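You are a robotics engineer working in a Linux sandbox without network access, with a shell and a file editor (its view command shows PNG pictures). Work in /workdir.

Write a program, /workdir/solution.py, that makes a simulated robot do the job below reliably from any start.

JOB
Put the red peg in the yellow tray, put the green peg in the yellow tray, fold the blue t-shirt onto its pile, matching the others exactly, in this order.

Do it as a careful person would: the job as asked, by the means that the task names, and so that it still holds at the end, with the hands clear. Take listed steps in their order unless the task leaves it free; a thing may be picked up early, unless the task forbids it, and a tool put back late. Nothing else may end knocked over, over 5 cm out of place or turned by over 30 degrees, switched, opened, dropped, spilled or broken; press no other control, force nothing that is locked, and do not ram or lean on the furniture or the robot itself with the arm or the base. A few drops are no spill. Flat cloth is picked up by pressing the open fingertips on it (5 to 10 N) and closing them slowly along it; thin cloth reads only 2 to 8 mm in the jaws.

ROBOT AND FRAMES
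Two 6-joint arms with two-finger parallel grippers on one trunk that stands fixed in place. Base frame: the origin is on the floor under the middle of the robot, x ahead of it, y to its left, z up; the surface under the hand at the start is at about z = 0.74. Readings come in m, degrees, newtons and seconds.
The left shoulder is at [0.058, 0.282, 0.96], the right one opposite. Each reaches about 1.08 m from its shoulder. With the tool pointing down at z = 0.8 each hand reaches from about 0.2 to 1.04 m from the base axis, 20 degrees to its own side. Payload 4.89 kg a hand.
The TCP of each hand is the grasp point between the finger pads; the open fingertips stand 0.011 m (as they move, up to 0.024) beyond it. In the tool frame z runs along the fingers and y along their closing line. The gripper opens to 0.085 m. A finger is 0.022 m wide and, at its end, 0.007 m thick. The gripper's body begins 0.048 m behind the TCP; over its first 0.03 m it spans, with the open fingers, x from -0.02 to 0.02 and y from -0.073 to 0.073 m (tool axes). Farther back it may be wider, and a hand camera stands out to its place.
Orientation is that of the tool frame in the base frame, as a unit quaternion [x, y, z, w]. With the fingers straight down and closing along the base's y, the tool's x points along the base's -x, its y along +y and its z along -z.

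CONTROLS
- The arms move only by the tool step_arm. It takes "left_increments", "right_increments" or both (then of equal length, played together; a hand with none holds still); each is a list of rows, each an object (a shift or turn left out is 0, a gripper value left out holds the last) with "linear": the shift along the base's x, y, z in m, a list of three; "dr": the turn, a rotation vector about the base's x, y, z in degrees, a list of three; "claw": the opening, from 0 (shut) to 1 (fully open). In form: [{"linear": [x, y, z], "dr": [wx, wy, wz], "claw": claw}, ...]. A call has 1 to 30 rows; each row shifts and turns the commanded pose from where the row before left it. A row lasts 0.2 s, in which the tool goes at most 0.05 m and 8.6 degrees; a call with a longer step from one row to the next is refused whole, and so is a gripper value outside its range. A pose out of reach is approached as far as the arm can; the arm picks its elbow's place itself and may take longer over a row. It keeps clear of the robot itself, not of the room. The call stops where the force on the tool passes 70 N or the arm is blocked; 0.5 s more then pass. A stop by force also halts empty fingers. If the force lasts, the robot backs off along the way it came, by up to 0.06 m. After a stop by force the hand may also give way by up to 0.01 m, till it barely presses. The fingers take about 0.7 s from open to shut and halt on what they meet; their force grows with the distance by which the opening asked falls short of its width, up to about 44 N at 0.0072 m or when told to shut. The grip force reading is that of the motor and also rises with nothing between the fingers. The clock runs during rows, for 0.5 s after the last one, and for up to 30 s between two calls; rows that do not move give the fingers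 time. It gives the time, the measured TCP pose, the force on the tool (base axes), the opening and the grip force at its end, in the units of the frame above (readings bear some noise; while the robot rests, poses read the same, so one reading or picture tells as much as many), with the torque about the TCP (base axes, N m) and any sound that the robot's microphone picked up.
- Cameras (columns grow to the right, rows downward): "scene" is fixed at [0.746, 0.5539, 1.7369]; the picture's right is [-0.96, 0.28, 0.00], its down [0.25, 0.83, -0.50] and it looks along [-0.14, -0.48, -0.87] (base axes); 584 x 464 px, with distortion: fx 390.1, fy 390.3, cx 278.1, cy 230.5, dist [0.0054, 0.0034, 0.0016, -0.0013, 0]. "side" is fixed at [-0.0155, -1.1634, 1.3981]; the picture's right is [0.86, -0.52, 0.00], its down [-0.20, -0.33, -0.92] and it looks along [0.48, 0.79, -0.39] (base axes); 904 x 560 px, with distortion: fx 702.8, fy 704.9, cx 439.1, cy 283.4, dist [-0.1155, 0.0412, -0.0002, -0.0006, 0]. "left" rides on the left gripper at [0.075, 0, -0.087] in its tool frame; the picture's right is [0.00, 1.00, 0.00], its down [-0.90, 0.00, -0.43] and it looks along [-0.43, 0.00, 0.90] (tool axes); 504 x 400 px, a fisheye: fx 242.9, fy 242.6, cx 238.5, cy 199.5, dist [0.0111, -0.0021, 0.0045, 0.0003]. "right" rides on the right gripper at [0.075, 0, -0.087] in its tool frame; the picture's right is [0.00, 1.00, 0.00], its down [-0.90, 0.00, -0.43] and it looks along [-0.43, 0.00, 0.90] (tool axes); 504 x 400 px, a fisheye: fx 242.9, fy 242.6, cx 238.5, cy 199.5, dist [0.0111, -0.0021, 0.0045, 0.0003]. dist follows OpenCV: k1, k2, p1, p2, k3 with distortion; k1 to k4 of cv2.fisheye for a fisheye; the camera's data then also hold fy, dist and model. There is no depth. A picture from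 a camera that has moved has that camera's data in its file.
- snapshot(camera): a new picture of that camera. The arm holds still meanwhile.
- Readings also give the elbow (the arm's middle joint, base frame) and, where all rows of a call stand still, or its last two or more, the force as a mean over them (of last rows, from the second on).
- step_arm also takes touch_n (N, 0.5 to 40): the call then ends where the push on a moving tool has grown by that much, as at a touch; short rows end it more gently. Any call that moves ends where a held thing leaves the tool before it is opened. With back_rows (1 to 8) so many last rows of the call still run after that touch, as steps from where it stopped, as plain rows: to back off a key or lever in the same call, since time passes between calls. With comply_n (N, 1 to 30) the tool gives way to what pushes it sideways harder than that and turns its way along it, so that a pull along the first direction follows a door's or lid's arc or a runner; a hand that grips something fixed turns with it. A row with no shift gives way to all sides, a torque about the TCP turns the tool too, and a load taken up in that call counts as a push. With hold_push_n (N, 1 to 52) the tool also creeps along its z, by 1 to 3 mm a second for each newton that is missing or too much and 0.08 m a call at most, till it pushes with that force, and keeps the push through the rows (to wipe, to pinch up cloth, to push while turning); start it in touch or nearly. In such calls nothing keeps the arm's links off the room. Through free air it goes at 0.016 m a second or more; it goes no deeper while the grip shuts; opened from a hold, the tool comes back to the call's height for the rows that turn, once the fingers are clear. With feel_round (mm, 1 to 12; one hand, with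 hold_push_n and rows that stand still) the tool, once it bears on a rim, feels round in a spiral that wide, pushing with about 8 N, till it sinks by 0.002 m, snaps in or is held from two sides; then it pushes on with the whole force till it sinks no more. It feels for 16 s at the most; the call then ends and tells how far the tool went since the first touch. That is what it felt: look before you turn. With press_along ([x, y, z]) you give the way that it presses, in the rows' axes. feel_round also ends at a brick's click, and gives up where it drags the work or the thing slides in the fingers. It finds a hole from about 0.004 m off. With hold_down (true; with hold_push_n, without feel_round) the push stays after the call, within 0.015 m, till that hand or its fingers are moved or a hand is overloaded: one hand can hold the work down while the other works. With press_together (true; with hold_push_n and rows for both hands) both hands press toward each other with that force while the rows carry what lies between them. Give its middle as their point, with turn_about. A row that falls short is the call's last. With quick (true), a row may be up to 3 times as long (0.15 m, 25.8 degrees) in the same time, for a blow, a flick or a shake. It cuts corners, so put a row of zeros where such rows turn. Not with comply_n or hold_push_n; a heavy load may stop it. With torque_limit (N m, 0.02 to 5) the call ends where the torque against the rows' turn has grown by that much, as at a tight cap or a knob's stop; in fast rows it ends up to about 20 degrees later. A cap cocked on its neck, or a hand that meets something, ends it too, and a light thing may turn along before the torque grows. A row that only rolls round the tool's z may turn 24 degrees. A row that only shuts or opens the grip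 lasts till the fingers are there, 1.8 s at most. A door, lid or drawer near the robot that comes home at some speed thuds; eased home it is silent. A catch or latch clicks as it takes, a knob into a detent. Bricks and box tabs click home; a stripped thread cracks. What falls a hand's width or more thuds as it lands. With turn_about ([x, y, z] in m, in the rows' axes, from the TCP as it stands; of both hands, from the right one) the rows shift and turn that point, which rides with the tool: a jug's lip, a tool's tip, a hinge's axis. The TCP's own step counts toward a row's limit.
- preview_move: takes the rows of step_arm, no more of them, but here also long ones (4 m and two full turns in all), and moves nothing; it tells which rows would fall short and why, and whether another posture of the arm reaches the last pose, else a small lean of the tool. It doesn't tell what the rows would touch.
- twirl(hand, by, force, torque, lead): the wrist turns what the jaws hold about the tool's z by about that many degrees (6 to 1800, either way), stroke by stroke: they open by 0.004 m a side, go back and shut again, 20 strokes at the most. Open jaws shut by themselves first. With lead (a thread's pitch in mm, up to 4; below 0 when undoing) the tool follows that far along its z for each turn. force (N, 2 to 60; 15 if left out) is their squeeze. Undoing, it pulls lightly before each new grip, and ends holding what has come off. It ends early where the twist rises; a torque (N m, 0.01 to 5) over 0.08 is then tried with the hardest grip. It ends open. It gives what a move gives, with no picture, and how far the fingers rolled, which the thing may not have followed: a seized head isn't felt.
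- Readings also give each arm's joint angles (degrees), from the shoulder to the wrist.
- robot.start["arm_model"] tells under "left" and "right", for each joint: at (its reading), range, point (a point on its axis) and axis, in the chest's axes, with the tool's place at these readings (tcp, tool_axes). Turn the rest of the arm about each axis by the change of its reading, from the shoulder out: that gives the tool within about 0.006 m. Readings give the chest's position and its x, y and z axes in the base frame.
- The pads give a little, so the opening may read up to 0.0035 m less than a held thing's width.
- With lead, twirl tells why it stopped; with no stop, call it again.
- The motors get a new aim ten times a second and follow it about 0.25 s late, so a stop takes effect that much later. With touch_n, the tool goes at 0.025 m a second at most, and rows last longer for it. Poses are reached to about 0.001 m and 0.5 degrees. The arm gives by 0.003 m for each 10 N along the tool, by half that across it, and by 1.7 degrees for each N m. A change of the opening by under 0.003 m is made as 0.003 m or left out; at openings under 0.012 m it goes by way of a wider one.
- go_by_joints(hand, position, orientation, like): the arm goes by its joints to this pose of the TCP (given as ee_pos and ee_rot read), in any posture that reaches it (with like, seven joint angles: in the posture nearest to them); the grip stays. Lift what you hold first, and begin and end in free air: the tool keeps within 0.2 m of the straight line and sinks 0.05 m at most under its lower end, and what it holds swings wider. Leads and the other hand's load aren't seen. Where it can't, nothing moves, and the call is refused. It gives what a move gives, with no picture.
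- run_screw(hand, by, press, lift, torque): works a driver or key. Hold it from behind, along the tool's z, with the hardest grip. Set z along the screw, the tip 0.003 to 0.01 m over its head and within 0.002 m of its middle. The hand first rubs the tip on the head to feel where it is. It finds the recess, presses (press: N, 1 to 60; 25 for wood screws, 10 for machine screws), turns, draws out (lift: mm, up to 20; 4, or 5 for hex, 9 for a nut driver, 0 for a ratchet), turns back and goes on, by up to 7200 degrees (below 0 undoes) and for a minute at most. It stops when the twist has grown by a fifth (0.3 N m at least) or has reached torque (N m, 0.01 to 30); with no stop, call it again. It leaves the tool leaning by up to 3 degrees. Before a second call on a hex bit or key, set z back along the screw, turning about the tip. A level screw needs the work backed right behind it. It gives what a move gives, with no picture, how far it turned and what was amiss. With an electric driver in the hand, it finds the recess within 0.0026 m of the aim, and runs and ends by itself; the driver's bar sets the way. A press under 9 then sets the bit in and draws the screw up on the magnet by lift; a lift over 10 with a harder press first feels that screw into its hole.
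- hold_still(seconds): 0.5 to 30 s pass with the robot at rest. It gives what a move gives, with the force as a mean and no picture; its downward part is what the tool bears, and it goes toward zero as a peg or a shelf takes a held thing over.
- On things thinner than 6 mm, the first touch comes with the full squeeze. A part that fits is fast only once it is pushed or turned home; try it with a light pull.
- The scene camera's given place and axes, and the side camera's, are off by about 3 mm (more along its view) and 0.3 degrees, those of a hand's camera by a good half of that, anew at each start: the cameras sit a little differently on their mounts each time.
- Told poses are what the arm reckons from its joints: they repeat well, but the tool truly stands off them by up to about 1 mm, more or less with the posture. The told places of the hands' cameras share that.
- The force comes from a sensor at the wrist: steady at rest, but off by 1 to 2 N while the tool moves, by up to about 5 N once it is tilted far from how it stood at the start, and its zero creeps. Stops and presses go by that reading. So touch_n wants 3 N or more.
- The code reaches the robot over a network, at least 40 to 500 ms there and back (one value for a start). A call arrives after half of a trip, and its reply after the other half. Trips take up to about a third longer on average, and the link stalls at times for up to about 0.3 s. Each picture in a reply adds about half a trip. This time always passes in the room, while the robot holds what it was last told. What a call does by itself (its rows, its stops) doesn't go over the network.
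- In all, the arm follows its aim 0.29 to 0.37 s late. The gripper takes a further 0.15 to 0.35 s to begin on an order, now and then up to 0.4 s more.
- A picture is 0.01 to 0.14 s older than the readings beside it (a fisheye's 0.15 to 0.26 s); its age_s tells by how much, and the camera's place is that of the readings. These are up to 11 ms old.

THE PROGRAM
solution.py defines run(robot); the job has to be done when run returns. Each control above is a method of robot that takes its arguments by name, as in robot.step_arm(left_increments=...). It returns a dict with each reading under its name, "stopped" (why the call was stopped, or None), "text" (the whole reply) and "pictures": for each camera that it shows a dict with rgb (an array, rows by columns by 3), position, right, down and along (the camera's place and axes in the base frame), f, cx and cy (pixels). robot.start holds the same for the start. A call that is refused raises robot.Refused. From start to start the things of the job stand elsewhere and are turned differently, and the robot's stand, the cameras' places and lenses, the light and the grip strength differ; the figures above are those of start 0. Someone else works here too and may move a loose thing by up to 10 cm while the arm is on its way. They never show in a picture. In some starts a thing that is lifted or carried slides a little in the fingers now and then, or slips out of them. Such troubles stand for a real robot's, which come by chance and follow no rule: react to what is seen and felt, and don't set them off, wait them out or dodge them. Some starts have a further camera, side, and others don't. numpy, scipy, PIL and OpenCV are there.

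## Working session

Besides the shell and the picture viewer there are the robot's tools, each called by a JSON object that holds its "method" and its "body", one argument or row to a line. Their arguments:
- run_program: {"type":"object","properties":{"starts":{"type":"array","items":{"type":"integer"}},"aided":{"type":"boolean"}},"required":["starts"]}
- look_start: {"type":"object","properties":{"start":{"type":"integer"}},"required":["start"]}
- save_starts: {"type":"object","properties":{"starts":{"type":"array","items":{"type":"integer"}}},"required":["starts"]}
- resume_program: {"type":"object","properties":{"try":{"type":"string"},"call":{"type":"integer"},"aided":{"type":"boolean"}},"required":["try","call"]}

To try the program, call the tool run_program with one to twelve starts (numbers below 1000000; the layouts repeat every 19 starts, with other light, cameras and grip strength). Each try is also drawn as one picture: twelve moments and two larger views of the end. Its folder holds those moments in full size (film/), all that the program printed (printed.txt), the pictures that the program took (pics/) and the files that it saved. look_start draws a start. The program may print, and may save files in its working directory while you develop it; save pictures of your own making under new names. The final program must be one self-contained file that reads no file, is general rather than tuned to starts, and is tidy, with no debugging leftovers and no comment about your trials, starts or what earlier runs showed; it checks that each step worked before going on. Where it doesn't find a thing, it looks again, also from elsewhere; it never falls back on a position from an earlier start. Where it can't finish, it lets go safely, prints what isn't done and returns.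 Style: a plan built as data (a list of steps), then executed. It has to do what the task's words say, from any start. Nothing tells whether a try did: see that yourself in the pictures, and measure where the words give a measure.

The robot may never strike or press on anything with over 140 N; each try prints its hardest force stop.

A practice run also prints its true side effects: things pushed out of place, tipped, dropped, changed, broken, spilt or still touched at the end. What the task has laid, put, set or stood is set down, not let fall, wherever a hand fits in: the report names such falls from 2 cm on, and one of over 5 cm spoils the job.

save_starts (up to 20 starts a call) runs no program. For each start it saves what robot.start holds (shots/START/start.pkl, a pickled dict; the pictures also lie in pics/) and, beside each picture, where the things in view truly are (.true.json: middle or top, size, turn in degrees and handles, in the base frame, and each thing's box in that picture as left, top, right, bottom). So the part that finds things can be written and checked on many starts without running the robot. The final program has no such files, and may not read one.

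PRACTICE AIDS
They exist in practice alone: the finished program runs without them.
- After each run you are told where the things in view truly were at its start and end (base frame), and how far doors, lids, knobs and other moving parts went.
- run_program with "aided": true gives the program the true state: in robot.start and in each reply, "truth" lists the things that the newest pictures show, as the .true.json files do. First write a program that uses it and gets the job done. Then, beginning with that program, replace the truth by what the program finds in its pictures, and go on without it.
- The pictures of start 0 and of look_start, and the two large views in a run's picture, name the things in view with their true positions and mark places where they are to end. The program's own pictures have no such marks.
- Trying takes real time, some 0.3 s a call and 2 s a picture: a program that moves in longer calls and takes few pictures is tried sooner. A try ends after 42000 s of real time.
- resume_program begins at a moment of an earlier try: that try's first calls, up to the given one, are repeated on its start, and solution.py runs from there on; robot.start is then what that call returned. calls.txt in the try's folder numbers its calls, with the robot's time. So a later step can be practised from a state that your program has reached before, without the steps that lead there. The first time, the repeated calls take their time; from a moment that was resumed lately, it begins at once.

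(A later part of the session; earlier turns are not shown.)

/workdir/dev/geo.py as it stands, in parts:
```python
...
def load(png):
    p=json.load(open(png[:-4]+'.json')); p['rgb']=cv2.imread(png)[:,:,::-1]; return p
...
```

```bash
cd /workdir; for s in 9 10 14 0 13 5; do echo == $s; grep -v '^     T ' runs/019_start$s/log.txt | tail -3 | cut -c1-220; done
```

```text
== 9
9 [carry] t=11.4 rows=3 wall=27 stop=None | l [0.632, 0.134, 0.764] F [-1.1, 0.9, 4.8] w 0.0456 ff 0.9 | r [0.678, -0.222, 0.764] F [-0.1, -0.6, 7.0] w 0.0456 ff 0.1
10 [] t=13.7 rows=5 wall=103 stop=None | l [0.631, 0.133, 0.766] F [0.7, -1.4, 4.3] w 0.0031 ff 20.8 | r [0.678, -0.221, 0.766] F [0.0, 2.0, 6.8] w 0.0048 ff 21.0
11 [] t=17.2 rows=10 wall=176 stop=None | l [0.631, 0.134, 0.766] F [-0.5, -0.2, 5.1] w 0.0025 ff 21.2 | r [0.679, -0.222, 0.766] F [0.2, 1.4, 4.6] w 0.0039 ff 20.6
== 10
9 [carry] t=10.0 rows=3 wall=25 stop=None | l [0.636, 0.167, 0.764] F [-0.5, 0.9, 5.7] w 0.0456 ff 1.1 | r [0.667, -0.191, 0.764] F [-0.7, 0.2, 6.4] w 0.0456 ff 0.0
10 [] t=12.7 rows=5 wall=115 stop=None | l [0.635, 0.166, 0.766] F [0.5, -2.4, 4.6] w 0.0041 ff 10.3 | r [0.667, -0.19, 0.767] F [-1.8, 2.0, 6.4] w 0.0032 ff 28.3
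11 [] t=20.7 rows=10 wall=403 stop=None | l [0.636, 0.167, 0.766] F [-0.5, -0.1, 5.2] w 0.0028 ff 5.0 | r [0.667, -0.19, 0.767] F [1.5, 1.8, 5.8] w 0.0041 ff 29.0
== 14
12 [carry] t=13.7 rows=3 wall=27 stop=None | l [0.753, 0.015, 0.764] F [-0.9, 0.3, 5.7] w 0.0455 ff 1.1 | r [0.785, -0.342, 0.764] F [-0.9, 0.0, 4.6] w 0.0455 ff 1.1
13 [] t=19.4 rows=1 wall=292 stop=None | l [0.754, 0.014, 0.766] F [-0.5, -1.6, 9.2] w 0.0045 ff 7.0 | r [0.786, -0.342, 0.767] F [-0.8, 3.0, 8.7] w 0.006 ff 9.1
14 [] t=26.2 rows=6 wall=287 stop=None | l [0.754, 0.015, 0.767] F [0.6, -1.5, 4.3] w 0.004 ff 5.1 | r [0.786, -0.342, 0.767] F [-0.6, 0.8, 4.9] w 0.0032 ff 3.2
== 0
9 [carry] t=9.9 rows=3 wall=26 stop=None | l [0.635, 0.201, 0.765] F [-1.5, 0.3, 8.2] w 0.0456 ff 0.5 | r [0.727, -0.147, 0.764] F [-0.4, 0.3, 7.1] w 0.0452 ff 0.3
10 [] t=15.7 rows=1 wall=269 stop=None | l [0.636, 0.201, 0.767] F [0.2, -1.7, 13.1] w 0.0032 ff 33.8 | r [0.728, -0.146, 0.767] F [1.1, 3.1, 9.9] w 0.0048 ff 11.0
11 [] t=22.7 rows=6 wall=302 stop=None | l [0.636, 0.201, 0.767] F [-1.0, -1.1, 7.2] w 0.0032 ff 43.5 | r [0.728, -0.147, 0.767] F [1.1, 0.1, 6.2] w 0.0024 ff 7.9
== 13
9 [carry] t=13.0 rows=3 wall=28 stop=None | l [0.632, 0.022, 0.764] F [-1.0, 0.2, 6.5] w 0.0455 ff 0.2 | r [0.647, -0.337, 0.764] F [-0.6, 0.2, 6.0] w 0.0455 ff 0.0
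10 [] t=18.8 rows=13 wall=291 stop=None | l [0.631, 0.022, 0.766] F [0.5, -2.0, 4.6] w 0.0035 ff 27.0 | r [0.648, -0.337, 0.767] F [0.6, 2.8, 5.2] w 0.004 ff 27.3
11 [] t=26.8 rows=10 wall=387 stop=None | l [0.631, 0.022, 0.766] F [-0.4, -1.1, 5.2] w 0.0035 ff 27.2 | r [0.647, -0.336, 0.767] F [0.3, 1.6, 5.2] w 0.0015 ff 1.4
== 5
9 [carry] t=10.0 rows=3 wall=25 stop=None | l [0.568, 0.148, 0.764] F [-1.5, 1.0, 6.8] w 0.0456 ff 0.8 | r [0.631, -0.205, 0.764] F [-1.1, -1.0, 7.0] w 0.0456 ff 0.9
10 [] t=12.6 rows=5 wall=106 stop=None | l [0.568, 0.148, 0.766] F [-0.2, -2.4, 7.6] w 0.0045 ff 11.9 | r [0.631, -0.204, 0.766] F [-1.3, 1.0, 8.0] w 0.0035 ff 22.2
11 [] t=20.7 rows=10 wall=365 stop=None | l [0.569, 0.148, 0.766] F [1.3, -0.9, 4.7] w 0.004 ff 4.9 | r [0.631, -0.205, 0.766] F [-0.2, 0.6, 6.6] w 0.004 ff 6.2
```

View /tmp/a.png

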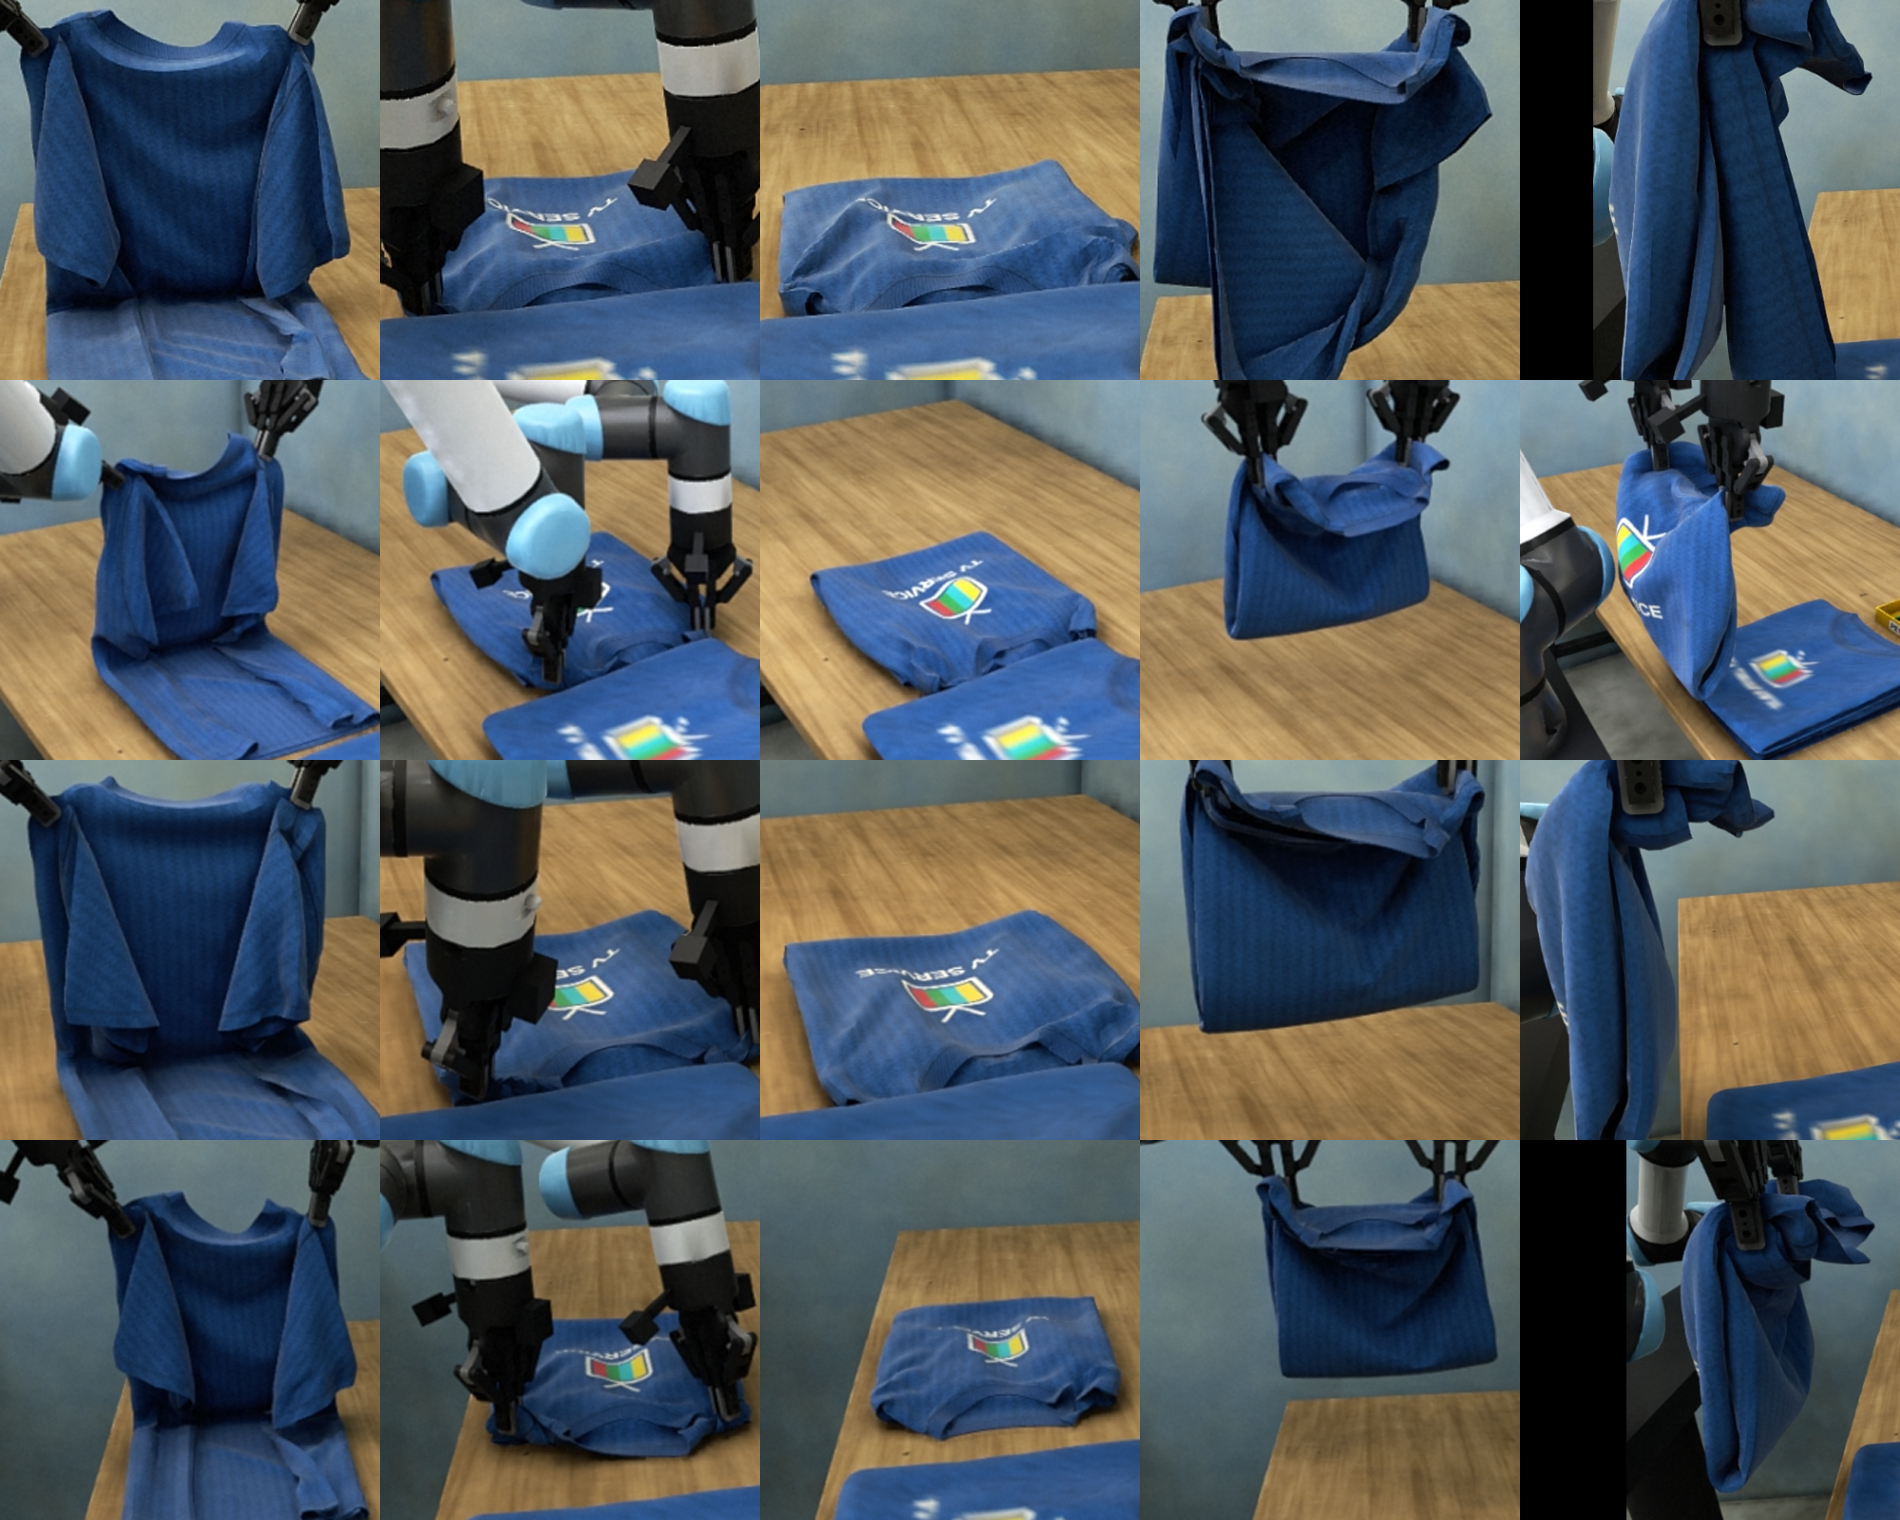

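```bash
cd /workdir; python3 - <<'E'
import json
for k in range(19):
    tr={}
    for c in ('scene','side','left','right'):
        try:
            for t in json.load(open(f'shots/{k}/pics/000_{c}.true.json'))['things']: tr[(t['name'],t.get('centre',[0])[-1])]=t
        except FileNotFoundError: pass
    T=[t for t in tr.values() if t['name']=='peg tray'][0]['top']
    P=[t['centre'] for t in tr.values() if t['name']=='folded blue t-shirt']
    print(k,'near',round(T[0]-.48,2),'wall',round(T[1]+1.19,2),'pile',max(P,key=lambda p:p[2]) if P else None)
E
cat dev/kin.py; grep -v '^     T ' runs/018_start17/log.txt | sed -n '/STAGE fold_in_half/,$p' | cut -c1-215
```

```text
0 near 0.3 wall 0.75 pile [0.514, -0.444, 0.769]
1 near 0.25 wall 0.8 pile [0.471, -0.409, 0.769]
2 near 0.35 wall 0.65 pile [0.56, -0.574, 0.769]
3 near 0.3 wall 0.7 pile [0.522, -0.486, 0.769]
4 near 0.4 wall 0.7 pile [0.611, -0.525, 0.769]
5 near 0.3 wall 0.7 pile [0.517, -0.503, 0.769]
6 near 0.4 wall 0.7 pile [0.612, -0.467, 0.769]
7 near 0.35 wall 0.65 pile [0.569, -0.564, 0.769]
8 near 0.35 wall 0.65 pile [0.564, -0.543, 0.769]
9 near 0.35 wall 0.7 pile [0.56, -0.519, 0.769]
10 near 0.35 wall 0.75 pile [0.57, -0.424, 0.769]
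11 near 0.3 wall 0.7 pile [0.513, -0.527, 0.769]
12 near 0.3 wall 0.75 pile [0.508, -0.448, 0.769]
13 near 0.35 wall 0.6 pile [0.572, -0.586, 0.769]
14 near 0.45 wall 0.6 pile [0.664, -0.576, 0.769]
15 near 0.3 wall 0.7 pile None
16 near 0.4 wall 0.65 pile [0.616, -0.575, 0.769]
17 near 0.3 wall 0.75 pile [0.52, -0.443, 0.769]
18 near 0.25 wall 0.75 pile None
def chain(hand, pos, rot):
    m = 1.0 if hand == 'left' else -1.0
    R = rot.as_matrix(); z = R[:, 2]; base = np.array([0.06, 0.42 * m, 0.96]); pos = np.asarray(pos, float)
    w = pos - 0.242 * z - base
    r = np.hypot(w[0], w[1])
    head = np.arctan2(w[1], w[0]) + m * np.arcsin(min(0.134 / r, 1))
    out = np.array([np.cos(head), np.sin(head), 0]); lat = np.array([-out[1], out[0], 0])
    a = np.cross(z, lat); a /= np.linalg.norm(a)
    v = w - 0.1 * a; d = np.hypot(v @ out, v[2]); use = d / 0.817
    el = np.arccos(np.clip((d * d - 0.425 ** 2 - 0.392 ** 2) / (2 * 0.425 * 0.392), -1, 1))
    sh = np.arctan2(v @ out, v[2]) - np.arctan2(0.392 * np.sin(el), 0.425 + 0.392 * np.cos(el))
    w1 = sh + el - np.arctan2(-a[2], a @ out)
    w2 = np.arccos(-m * z @ lat)
    w3 = -m * np.arctan2(R[:, 1] @ a, -R[:, 0] @ a)
    inn = -m * lat; E = base + 0.425 * (np.sin(sh) * out + np.cos(sh) * np.array([0, 0, 1.0])); V = base + v; W = base + w
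    caps = [(base, base + 0.16 * inn, 0.062), (base + 0.138 * inn, E + 0.138 * inn, 0.052), (E + 0.15 * inn, E + 0.01 * inn, 0.06),
            (E + 0.007 * inn, V - 0.127 * inn, 0.042), (V - 0.15 * inn, V, 0.042), (V - 0.025 * a, W, 0.042), (W - 0.025 * z, pos - 0.09 * z, 0.045),
            (pos - 0.09 * z, pos, 0.025), (pos - 0.1 * z, pos - 0.095 * z + 0.085 * R[:, 0], 0.025)]
    return np.degrees([-m * head, sh, el, w1, w2, w3]), use, caps
def joints(hand, pos, rot):
    return chain(hand, pos, rot)[:2]
def beads(caps):
    t = np.linspace(0, 1, 12)[:, None]
    return np.vstack([a + t * (b - a) for a, b, r in caps]), np.repeat([c[2] for c in caps], 12)
def clearance(L, R):
    p, r = beads(chain('left', *L)[2]); q, s = beads(chain('right', *R)[2])
    d = np.linalg.norm(p[:, None] - q[None], axis=2) - r[:, None] - s[None]
    i, j = np.unravel_index(d.argmin(), d.shape)
    return d.min(), (i // 12, j // 12), (p[:, 1] + r).max()
STAGE fold_in_half
113 [overview<look_at_shirt<fold_in_half] t=285.1 rows=11 wall=35 stop=None | l [0.6, 0.3, 1.33] F [-0.4, -1.3, 1.6] w 0.085 ff 0.0 | r [0.599, -0.28, 1.331] F [0.2, 0.5, -0.3] w 0.085 ff 0.0
114 snap left
115 snap right
116 snap side
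   strip [0.564 0.42 ] 89.8 0.93 [88.7, 89.7] [-0.  0.] widths [[-0.136, 0.138], [-0.135, 0.136], [-0.135, 0.134], [-0.135, 0.135], [-0.127, 0.132]]
   grip left [0.691 0.396 0.762] [ -31.    4. -121.]
      left corner [-0.009 -0.134] start [-0.042 -0.115] hem -0.654 crease -0.352
   grip right [0.435 0.397 0.762] [ 29.   6. -19.]
      right corner [-0.01   0.136] start [-0.043  0.117] hem -0.654 crease -0.352
117 [carry<take_cloth<fold_in_half] t=292.4 rows=19 wall=18 stop=None | l [0.693, 0.396, 0.802] F [-0.1, 0.1, 0.6] w 0.0452 ff 0.2 | r [0.434, 0.396, 0.803] F [-0.3, 0.2, 0.4] w 0.0452 ff 0.1
118 [carry<take_cloth<fold_in_half] t=294.1 rows=3 wall=45 stop=None | l [0.693, 0.395, 0.764] F [-0.9, -0.1, 4.6] w 0.0452 ff 0.8 | r [0.434, 0.396, 0.764] F [-0.2, 1.1, 2.9] w 0.0456 ff 0.8
119 [take_cloth<fold_in_half] t=302.1 rows=7 wall=308 stop=None | l [0.686, 0.385, 0.768] F [-0.8, -0.8, 2.1] w 0.0059 ff 19.0 | r [0.44, 0.386, 0.768] F [0.1, 0.4, 0.6] w 0.0047 ff 44.2
120 [carry<fold_in_half] t=306.9 rows=18 wall=171 stop=None | l [0.686, 0.029, 1.05] F [1.1, -0.7, -0.8] w 0.0047 ff 45.0 | r [0.43, 0.023, 1.048] F [0.6, 0.5, 0.0] w 0.0043 ff 45.6
121 snap side
122 [pull_taut<fold_in_half] t=309.4 rows=3 wall=59 stop=None | l [0.686, 0.029, 1.05] F [0.8, -0.2, -0.4] w 0.0047 ff 44.4 | r [0.43, 0.024, 1.048] F [0.5, 0.4, 0.0] w 0.0043 ff 44.3
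123 [pull_taut<fold_in_half] t=311.6 rows=5 wall=69 stop=None | l [0.686, 0.029, 1.05] F [0.2, -0.2, -0.4] w 0.0047 ff 44.7 | r [0.411, 0.024, 1.049] F [1.5, 0.1, -0.1] w 0.0043 ff 44.6
124 [pull_taut<fold_in_half] t=313.2 rows=2 wall=48 stop=None | l [0.686, 0.029, 1.05] F [0.2, -0.2, -0.6] w 0.0047 ff 44.4 | r [0.411, 0.024, 1.048] F [1.6, 0.0, -0.4] w 0.0043 ff 44.2
   taut 0.233 -> 0.253 of 0.253
125 snap side
126 [carry<fold_in_half] t=318.1 rows=14 wall=154 stop=None | l [0.68, -0.247, 0.784] F [0.4, -1.0, 1.7] w 0.0047 ff 44.4 | r [0.429, -0.244, 0.784] F [1.5, 0.7, 1.6] w 0.0043 ff 44.7
127 snap side
128 snap scene
129 [release<fold_in_half] t=322.1 rows=3 wall=152 stop=None | l [0.666, -0.231, 0.853] F [0.2, -0.2, 0.8] w 0.0402 ff 0.1 | r [0.429, -0.243, 0.853] F [-0.1, -0.4, -0.4] w 0.0406 ff 0.0
STAGE slide_bundle
   slide 0.0
STAGE bring_pile_near
   push 0.0
STAGE lay_on_pile
130 [overview<look_at_shirt<see_bundle] t=326.2 rows=15 wall=14 stop=None | l [0.6, 0.3, 1.33] F [0.1, 0.0, 1.1] w 0.085 ff 0.1 | r [0.598, -0.281, 1.33] F [0.6, 0.4, 0.5] w 0.085 ff 0.1
131 snap left
132 snap right
133 snap side
   bundle [0.557 0.051] -90.8 hem [0.284 0.003] lengths [[0.001, 0.325], [-0.001, 0.335], [-0.003, 0.339], [0.0, 0.342], [0.001, 0.318]] widths [[-0.137, 0.142], [-0.143, 0.141], [-0.141, 0.138]]
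   neck by print [0.348 0.001]
   pile Box([0.5122, -0.4456], 2.1, [0.3511, 0.2787]) -> None
   grip left [ 0.668 -0.215  0.763] [ -91.   11. -134.]
   grip right [ 0.433 -0.214  0.762] [-91.   7.  -1.]
134 [carry<take_cloth<lay_on_pile] t=333.1 rows=16 wall=12 stop=None | l [0.668, -0.214, 0.805] F [-0.3, 0.0, -0.3] w 0.0554 ff 0.0 | r [0.432, -0.215, 0.803] F [0.1, 0.5, -0.5] w 0.0554 ff 0.0
135 [carry<take_cloth<lay_on_pile] t=334.9 rows=3 wall=31 stop=None | l [0.669, -0.214, 0.768] F [0.3, -0.3, 6.3] w 0.0558 ff 1.3 | r [0.433, -0.214, 0.764] F [-0.2, 0.5, 3.2] w 0.0558 ff 0.6
136 [take_cloth<lay_on_pile] t=339.6 rows=9 wall=246 stop=None | l [0.654, -0.213, 0.775] F [0.2, 0.1, 4.2] w 0.0101 ff 43.0 | r [0.448, -0.215, 0.772] F [1.1, 0.0, 4.8] w 0.007 ff 39.1
137 snap side
138 [carry<lay_on_pile] t=343.8 rows=11 wall=166 stop=None | l [0.651, -0.04, 1.14] F [-0.4, -0.2, 0.7] w 0.0097 ff 41.3 | r [0.455, -0.038, 1.139] F [1.3, 0.7, -0.9] w 0.007 ff 38.2
139 snap side
140 [pull_taut<lay_on_pile] t=346.4 rows=3 wall=67 stop=None | l [0.651, -0.04, 1.14] F [-0.5, -0.6, 0.5] w 0.0097 ff 41.2 | r [0.455, -0.039, 1.139] F [0.9, 0.4, -1.3] w 0.007 ff 38.1
141 [pull_taut<lay_on_pile] t=348.8 rows=7 wall=75 stop=stopped in row 7 (right hand): the force on the tool changed by as much as was asked; the commanded pose now lies on the row's line, as far along as the tool g
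   SHORT 0.009 right joints allow a turn about the tool's z of: [50.0, -290.0]
142 [pull_taut<lay_on_pile] t=350.3 rows=2 wall=48 stop=None | l [0.649, -0.041, 1.139] F [-2.6, 0.2, 0.4] w 0.0097 ff 41.0 | r [0.439, -0.039, 1.14] F [3.2, 0.9, -0.8] w 0.007 ff 38.3
   taut 0.191 -> 0.206 of 0.216
143 [carry<lay_on_pile] t=354.5 rows=15 wall=152 stop=None | l [0.328, -0.347, 1.119] F [-0.2, -2.1, 0.0] w 0.0094 ff 38.1 | r [0.335, -0.553, 1.116] F [0.3, 2.1, -0.8] w 0.0066 ff 36.1
144 snap scene
145 snap side
146 [carry<lay_on_pile] t=359.9 rows=13 wall=146 stop=None | l [0.59, -0.331, 0.822] F [-2.8, -1.2, 2.4] w 0.009 ff 38.7 | r [0.598, -0.548, 0.819] F [-0.5, 1.5, 2.5] w 0.0062 ff 36.0
147 snap scene
148 snap side
149 [release<lay_on_pile] t=364.0 rows=3 wall=89 stop=None | l [0.559, -0.304, 0.882] F [-1.4, 0.4, 0.0] w 0.0503 ff 0.0 | r [0.579, -0.56, 0.881] F [0.1, 0.6, 0.0] w 0.0503 ff 0.1
150 [look_at_pile<lay_on_pile] t=367.6 rows=12 wall=8 stop=None | l [0.551, 0.2, 1.15] F [0.4, -1.2, 0.8] w 0.085 ff 0.0 | r [0.562, -0.444, 1.139] F [-0.1, 0.0, -0.3] w 0.085 ff 0.1
151 snap right
152 snap scene
153 snap side
   on pile Box([0.5122, -0.4456], 2.1, [0.3511, 0.2787]) [-0.18 -0.14] [0.181 0.151] neck [0.168 0.005]
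STAGE put_pile_back
```

```bash
cd /workdir; ls dev; cat dev/build.sh; wc -l dev/p*.py dev/e12.py
```

```text
air.sh
build.sh
dry.py
e1.py
e10.py
e11.py
e12.py
e13.py
e2.py
e3.py
e3_full.py
e4.py
e5.py
e6.py
e7.py
e8.py
e9.py
e_pegs.py
geo.py
kin.py
lib0.py
montage0.py
p0_dev.py
p1_base.py
p2_see.py
p2b_shape.py
p3_pegs.py
p4_shirt.py
p4_shirt_010.txt
p4_shirt_011.txt
p4_shirt_012.txt
p4_shirt_013.txt
p4_shirt_015.txt
p4_shirt_017.txt
sheet.py
show.py
stages.py
t1.py
t2.py
v1.py
v2.py
vv.py
cd /workdir/dev; cat p0_dev.py p1_base.py p2_see.py p2b_shape.py p3_pegs.py p4_shirt.py "$@" > ../solution.py
   25 dev/p0_dev.py
  173 dev/p1_base.py
  147 dev/p2_see.py
   77 dev/p2b_shape.py
  230 dev/p3_pegs.py
  441 dev/p4_shirt.py
   26 dev/e12.py
 1119 total
```

```bash
cd /workdir; cat dev/p0_dev.py dev/p1_base.py
```

```text
import time, sys
DEV = {'truth': [], 'n': 0}
def log(*a):
    with open('log.txt', 'a') as f: print(*a, file=f)
def log_truth(r):
    if r.get('truth'): DEV['truth'] = r['truth']
    for th in r.get('truth') or []:
        if th.get('name') == 'blue t-shirt' and DEV.get('T') != th:
            DEV['T'] = th; log('     T', th['own_corners'], th['neck'], th['lies_open'], th['top_z'], th['corners'], {k: v for k, v in th.items() if k not in ('name', 'centre', 'corners', 'top_z', 'own_corners', 'lies_open', 'neck', 'box')} or '')
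def log_call(l, wall, n):
    DEV['n'] += 1; f = sys._getframe(2); names = []
    while f and f.f_code.co_name != 'run' and len(names) < 3:
        if f.f_code.co_name not in ('go', 'move'): names.append(f.f_code.co_name)
        f = f.f_back
    DEV['last'] = '<'.join(names)
    log(f"{DEV['n']} [{DEV['last']}] t={l['t']:.1f} rows={n} wall={time.time()-wall:.0f} stop={l['stopped']}", *[f"| {h[0]} {np.round(l[h + '_ee_pos'], 3).tolist()} F {l[h + '_ft_force']} w {l[h + '_grip_width']} ff {l[h + '_finger_force']}" for h in ('left', 'right')])
    log_truth(l)
def log_snap(r, c):
    DEV['n'] += 1; log(DEV['n'], 'snap', c); log_truth(r)
def peek(job, *cams):
    for c in cams or ('scene', 'side'):
        if c in job.arms.robot.start['pictures']: job.arms.picture(c)
def note(f):
    try: log(*f())
    except Exception as e: log('   note failed', repr(e))
"""Put two pegs in a tray, then fold a t-shirt onto its pile.

Lengths are in metres and angles in degrees, all in the base frame. A heading
is an angle about the vertical, counted from the x axis.
"""
from collections import namedtuple

import cv2
import numpy as np
from scipy.ndimage import map_coordinates
from scipy.optimize import minimize
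from scipy.spatial.transform import Rotation
from scipy.stats import theilslopes

HANDS = ("left", "right")
TABLE = 0.74
TIPS = 0.024  # how far the nearly shut fingertips stand beyond the TCP
OPENING = 0.085
MOST_LEAN = 76.0
ROW_SHIFT, ROW_TURN, CALL_ROWS = 0.049, 8.5, 30


class Unfinished(Exception):
    """A step could not be completed."""


# ---------------------------------------------------------------- geometry

def way(heading):
    return np.array([np.cos(np.radians(heading)), np.sin(np.radians(heading))])


def heading_of(vector):
    return float(np.degrees(np.arctan2(vector[1], vector[0])))


def wrap(angle, period=360.0):
    return (angle + period / 2) % period - period / 2


def at(point, z):
    return np.array([point[0], point[1], z])


def length(vector):
    return float(np.linalg.norm(vector))


class Frame:
    """Level axes at a point: the first along a heading, the second to its left."""

    def __init__(self, origin, heading):
        self.origin, self.heading = np.array(origin[:2], float), heading
        self.axes = np.array([way(heading), way(heading + 90)])

    def point(self, along, left=0.0):
        return self.origin + np.array([along, left]) @ self.axes

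    def local(self, points):
        return (np.asarray(points) - self.origin) @ self.axes.T


def tool(yaw=0.0, lean=0.0, toward=0.0):
    """Fingers down and closing across the heading yaw, their tips leaned toward a heading."""
    tilt = Rotation.from_rotvec(np.radians(lean) * np.append(way(toward - 90), 0))
    return tilt * Rotation.from_euler("z", yaw, degrees=True) * Rotation.from_quat([0, 1, 0, 0])


def arm_base(hand):
    return np.array([0.06, 0.42 if hand == "left" else -0.42, 0.96])


def reaches(hand, pos, rot, spare=0.022):
    """Whether upper arm and forearm span the way to this tool pose with this much to spare."""
    fingers = rot.apply([0, 0, 1])
    wrist = pos - 0.242 * fingers - arm_base(hand)
    swing = np.degrees(np.arcsin(min(0.134 / length(wrist[:2]), 1)))
    plane = heading_of(wrist) + (swing if hand == "left" else -swing)
    link = np.cross(fingers, np.append(way(plane + 90), 0))
    forearm_end = wrist - 0.1 * link / length(link)
    return np.hypot(forearm_end[:2] @ way(plane), forearm_end[2]) <= 0.817 - spare


def longest_lean(hand, pos):
    """The lean, and the heading of it, with which the hand reaches farthest toward pos."""
    offset = pos - arm_base(hand)
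    return min(70 + heading_of((length(offset[:2]), offset[2])), MOST_LEAN), heading_of(offset)


def leaned(hand, pos, yaw, lean=0.0, toward=0.0, spare=0.022, beyond=0.0):
    """The given tool orientation, leaned outward as far as the arm needs to bring a point this far
    beyond the TCP to pos, or None."""
    most, outward = longest_lean(hand, pos)
    for share in np.linspace(0, 1, 39):
        total = (1 - share) * lean * way(toward) + share * most * way(outward)
        rot = tool(yaw, length(total), heading_of(total))
        if reaches(hand, pos - beyond * rot.apply([0, 0, 1]), rot, spare):
            return rot
    return None


# ---------------------------------------------------------------- motion

Aim = namedtuple("Aim", "pos rot claw", defaults=(None, None, None))


def claw(width):
    return min(width / OPENING, 1.0)


class Arms:
    """Moves the hands through aims and keeps track of their commanded poses."""

    def __init__(self, robot):
        self.robot = robot
        self.reading = robot.start
        self.pos, self.rot = {}, {}
        self.take_readings()

    def take_readings(self):
        for hand in HANDS:
            self.pos[hand] = np.array(self.reading[hand + "_ee_pos"])
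            self.rot[hand] = Rotation.from_quat(self.reading[hand + "_ee_rot"])

    def width(self, hand):
        return self.reading[hand + "_grip_width"]

    def squeeze(self, hand):
        return self.reading[hand + "_finger_force"]

    def force(self, hand):
        return np.array(self.reading[hand + "_ft_force"])

    def move(self, paths, step=ROW_SHIFT, **options):
        """Take the hands through their lists of aims, in step. True if they arrived."""
        rows = {hand: [] for hand in paths}
        pos, rot = dict(self.pos), dict(self.rot)
        for aims in zip(*paths.values()):
            legs = {}
            for hand, aim in zip(paths, aims):
                shift = np.zeros(3) if aim.pos is None else aim.pos - pos[hand]
                turn = Rotation.identity() if aim.rot is None else aim.rot * rot[hand].inv()
                pos[hand], rot[hand] = pos[hand] + shift, turn * rot[hand]
                legs[hand] = shift, turn.as_rotvec(degrees=True), aim.claw
            count = max(1, *(int(np.ceil(max(length(shift) / step, length(turn) / ROW_TURN)))
                             for shift, turn, _ in legs.values()))
            for hand, (shift, turn, opening) in legs.items():
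                row = {"linear": (shift / count).tolist(), "dr": (turn / count).tolist()}
                rows[hand] += [row if opening is None else {**row, "claw": opening}] * count
        for first in range(0, len(next(iter(rows.values()))), CALL_ROWS):
            wall = time.time()  # dev
            self.reading = self.robot.step_arm(
                **{hand + "_increments": rows[hand][first:first + CALL_ROWS] for hand in paths}, **options)
            log_call(self.reading, wall, len(rows[hand]))  # dev
            if self.reading["stopped"]:
                break
        self.missed = max(length(pos[hand] - self.reading[hand + "_ee_pos"]) for hand in paths)
        if self.reading["stopped"] or self.missed > 0.012:
            log("   SHORT", round(self.missed, 3), " / ".join(l for l in self.reading["text"].splitlines() if "short" in l or "joints allow" in l or "reach" in l)[:400])  # dev
            self.take_readings()
            return False
        self.pos, self.rot = pos, rot
        return True

    def go(self, hand, *aims, **options):
        return self.move({hand: aims}, **options)

    def picture(self, camera):
        reply = self.robot.snapshot(camera=camera)
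        log_snap(reply, camera)  # dev
        return reply["pictures"][camera]
```

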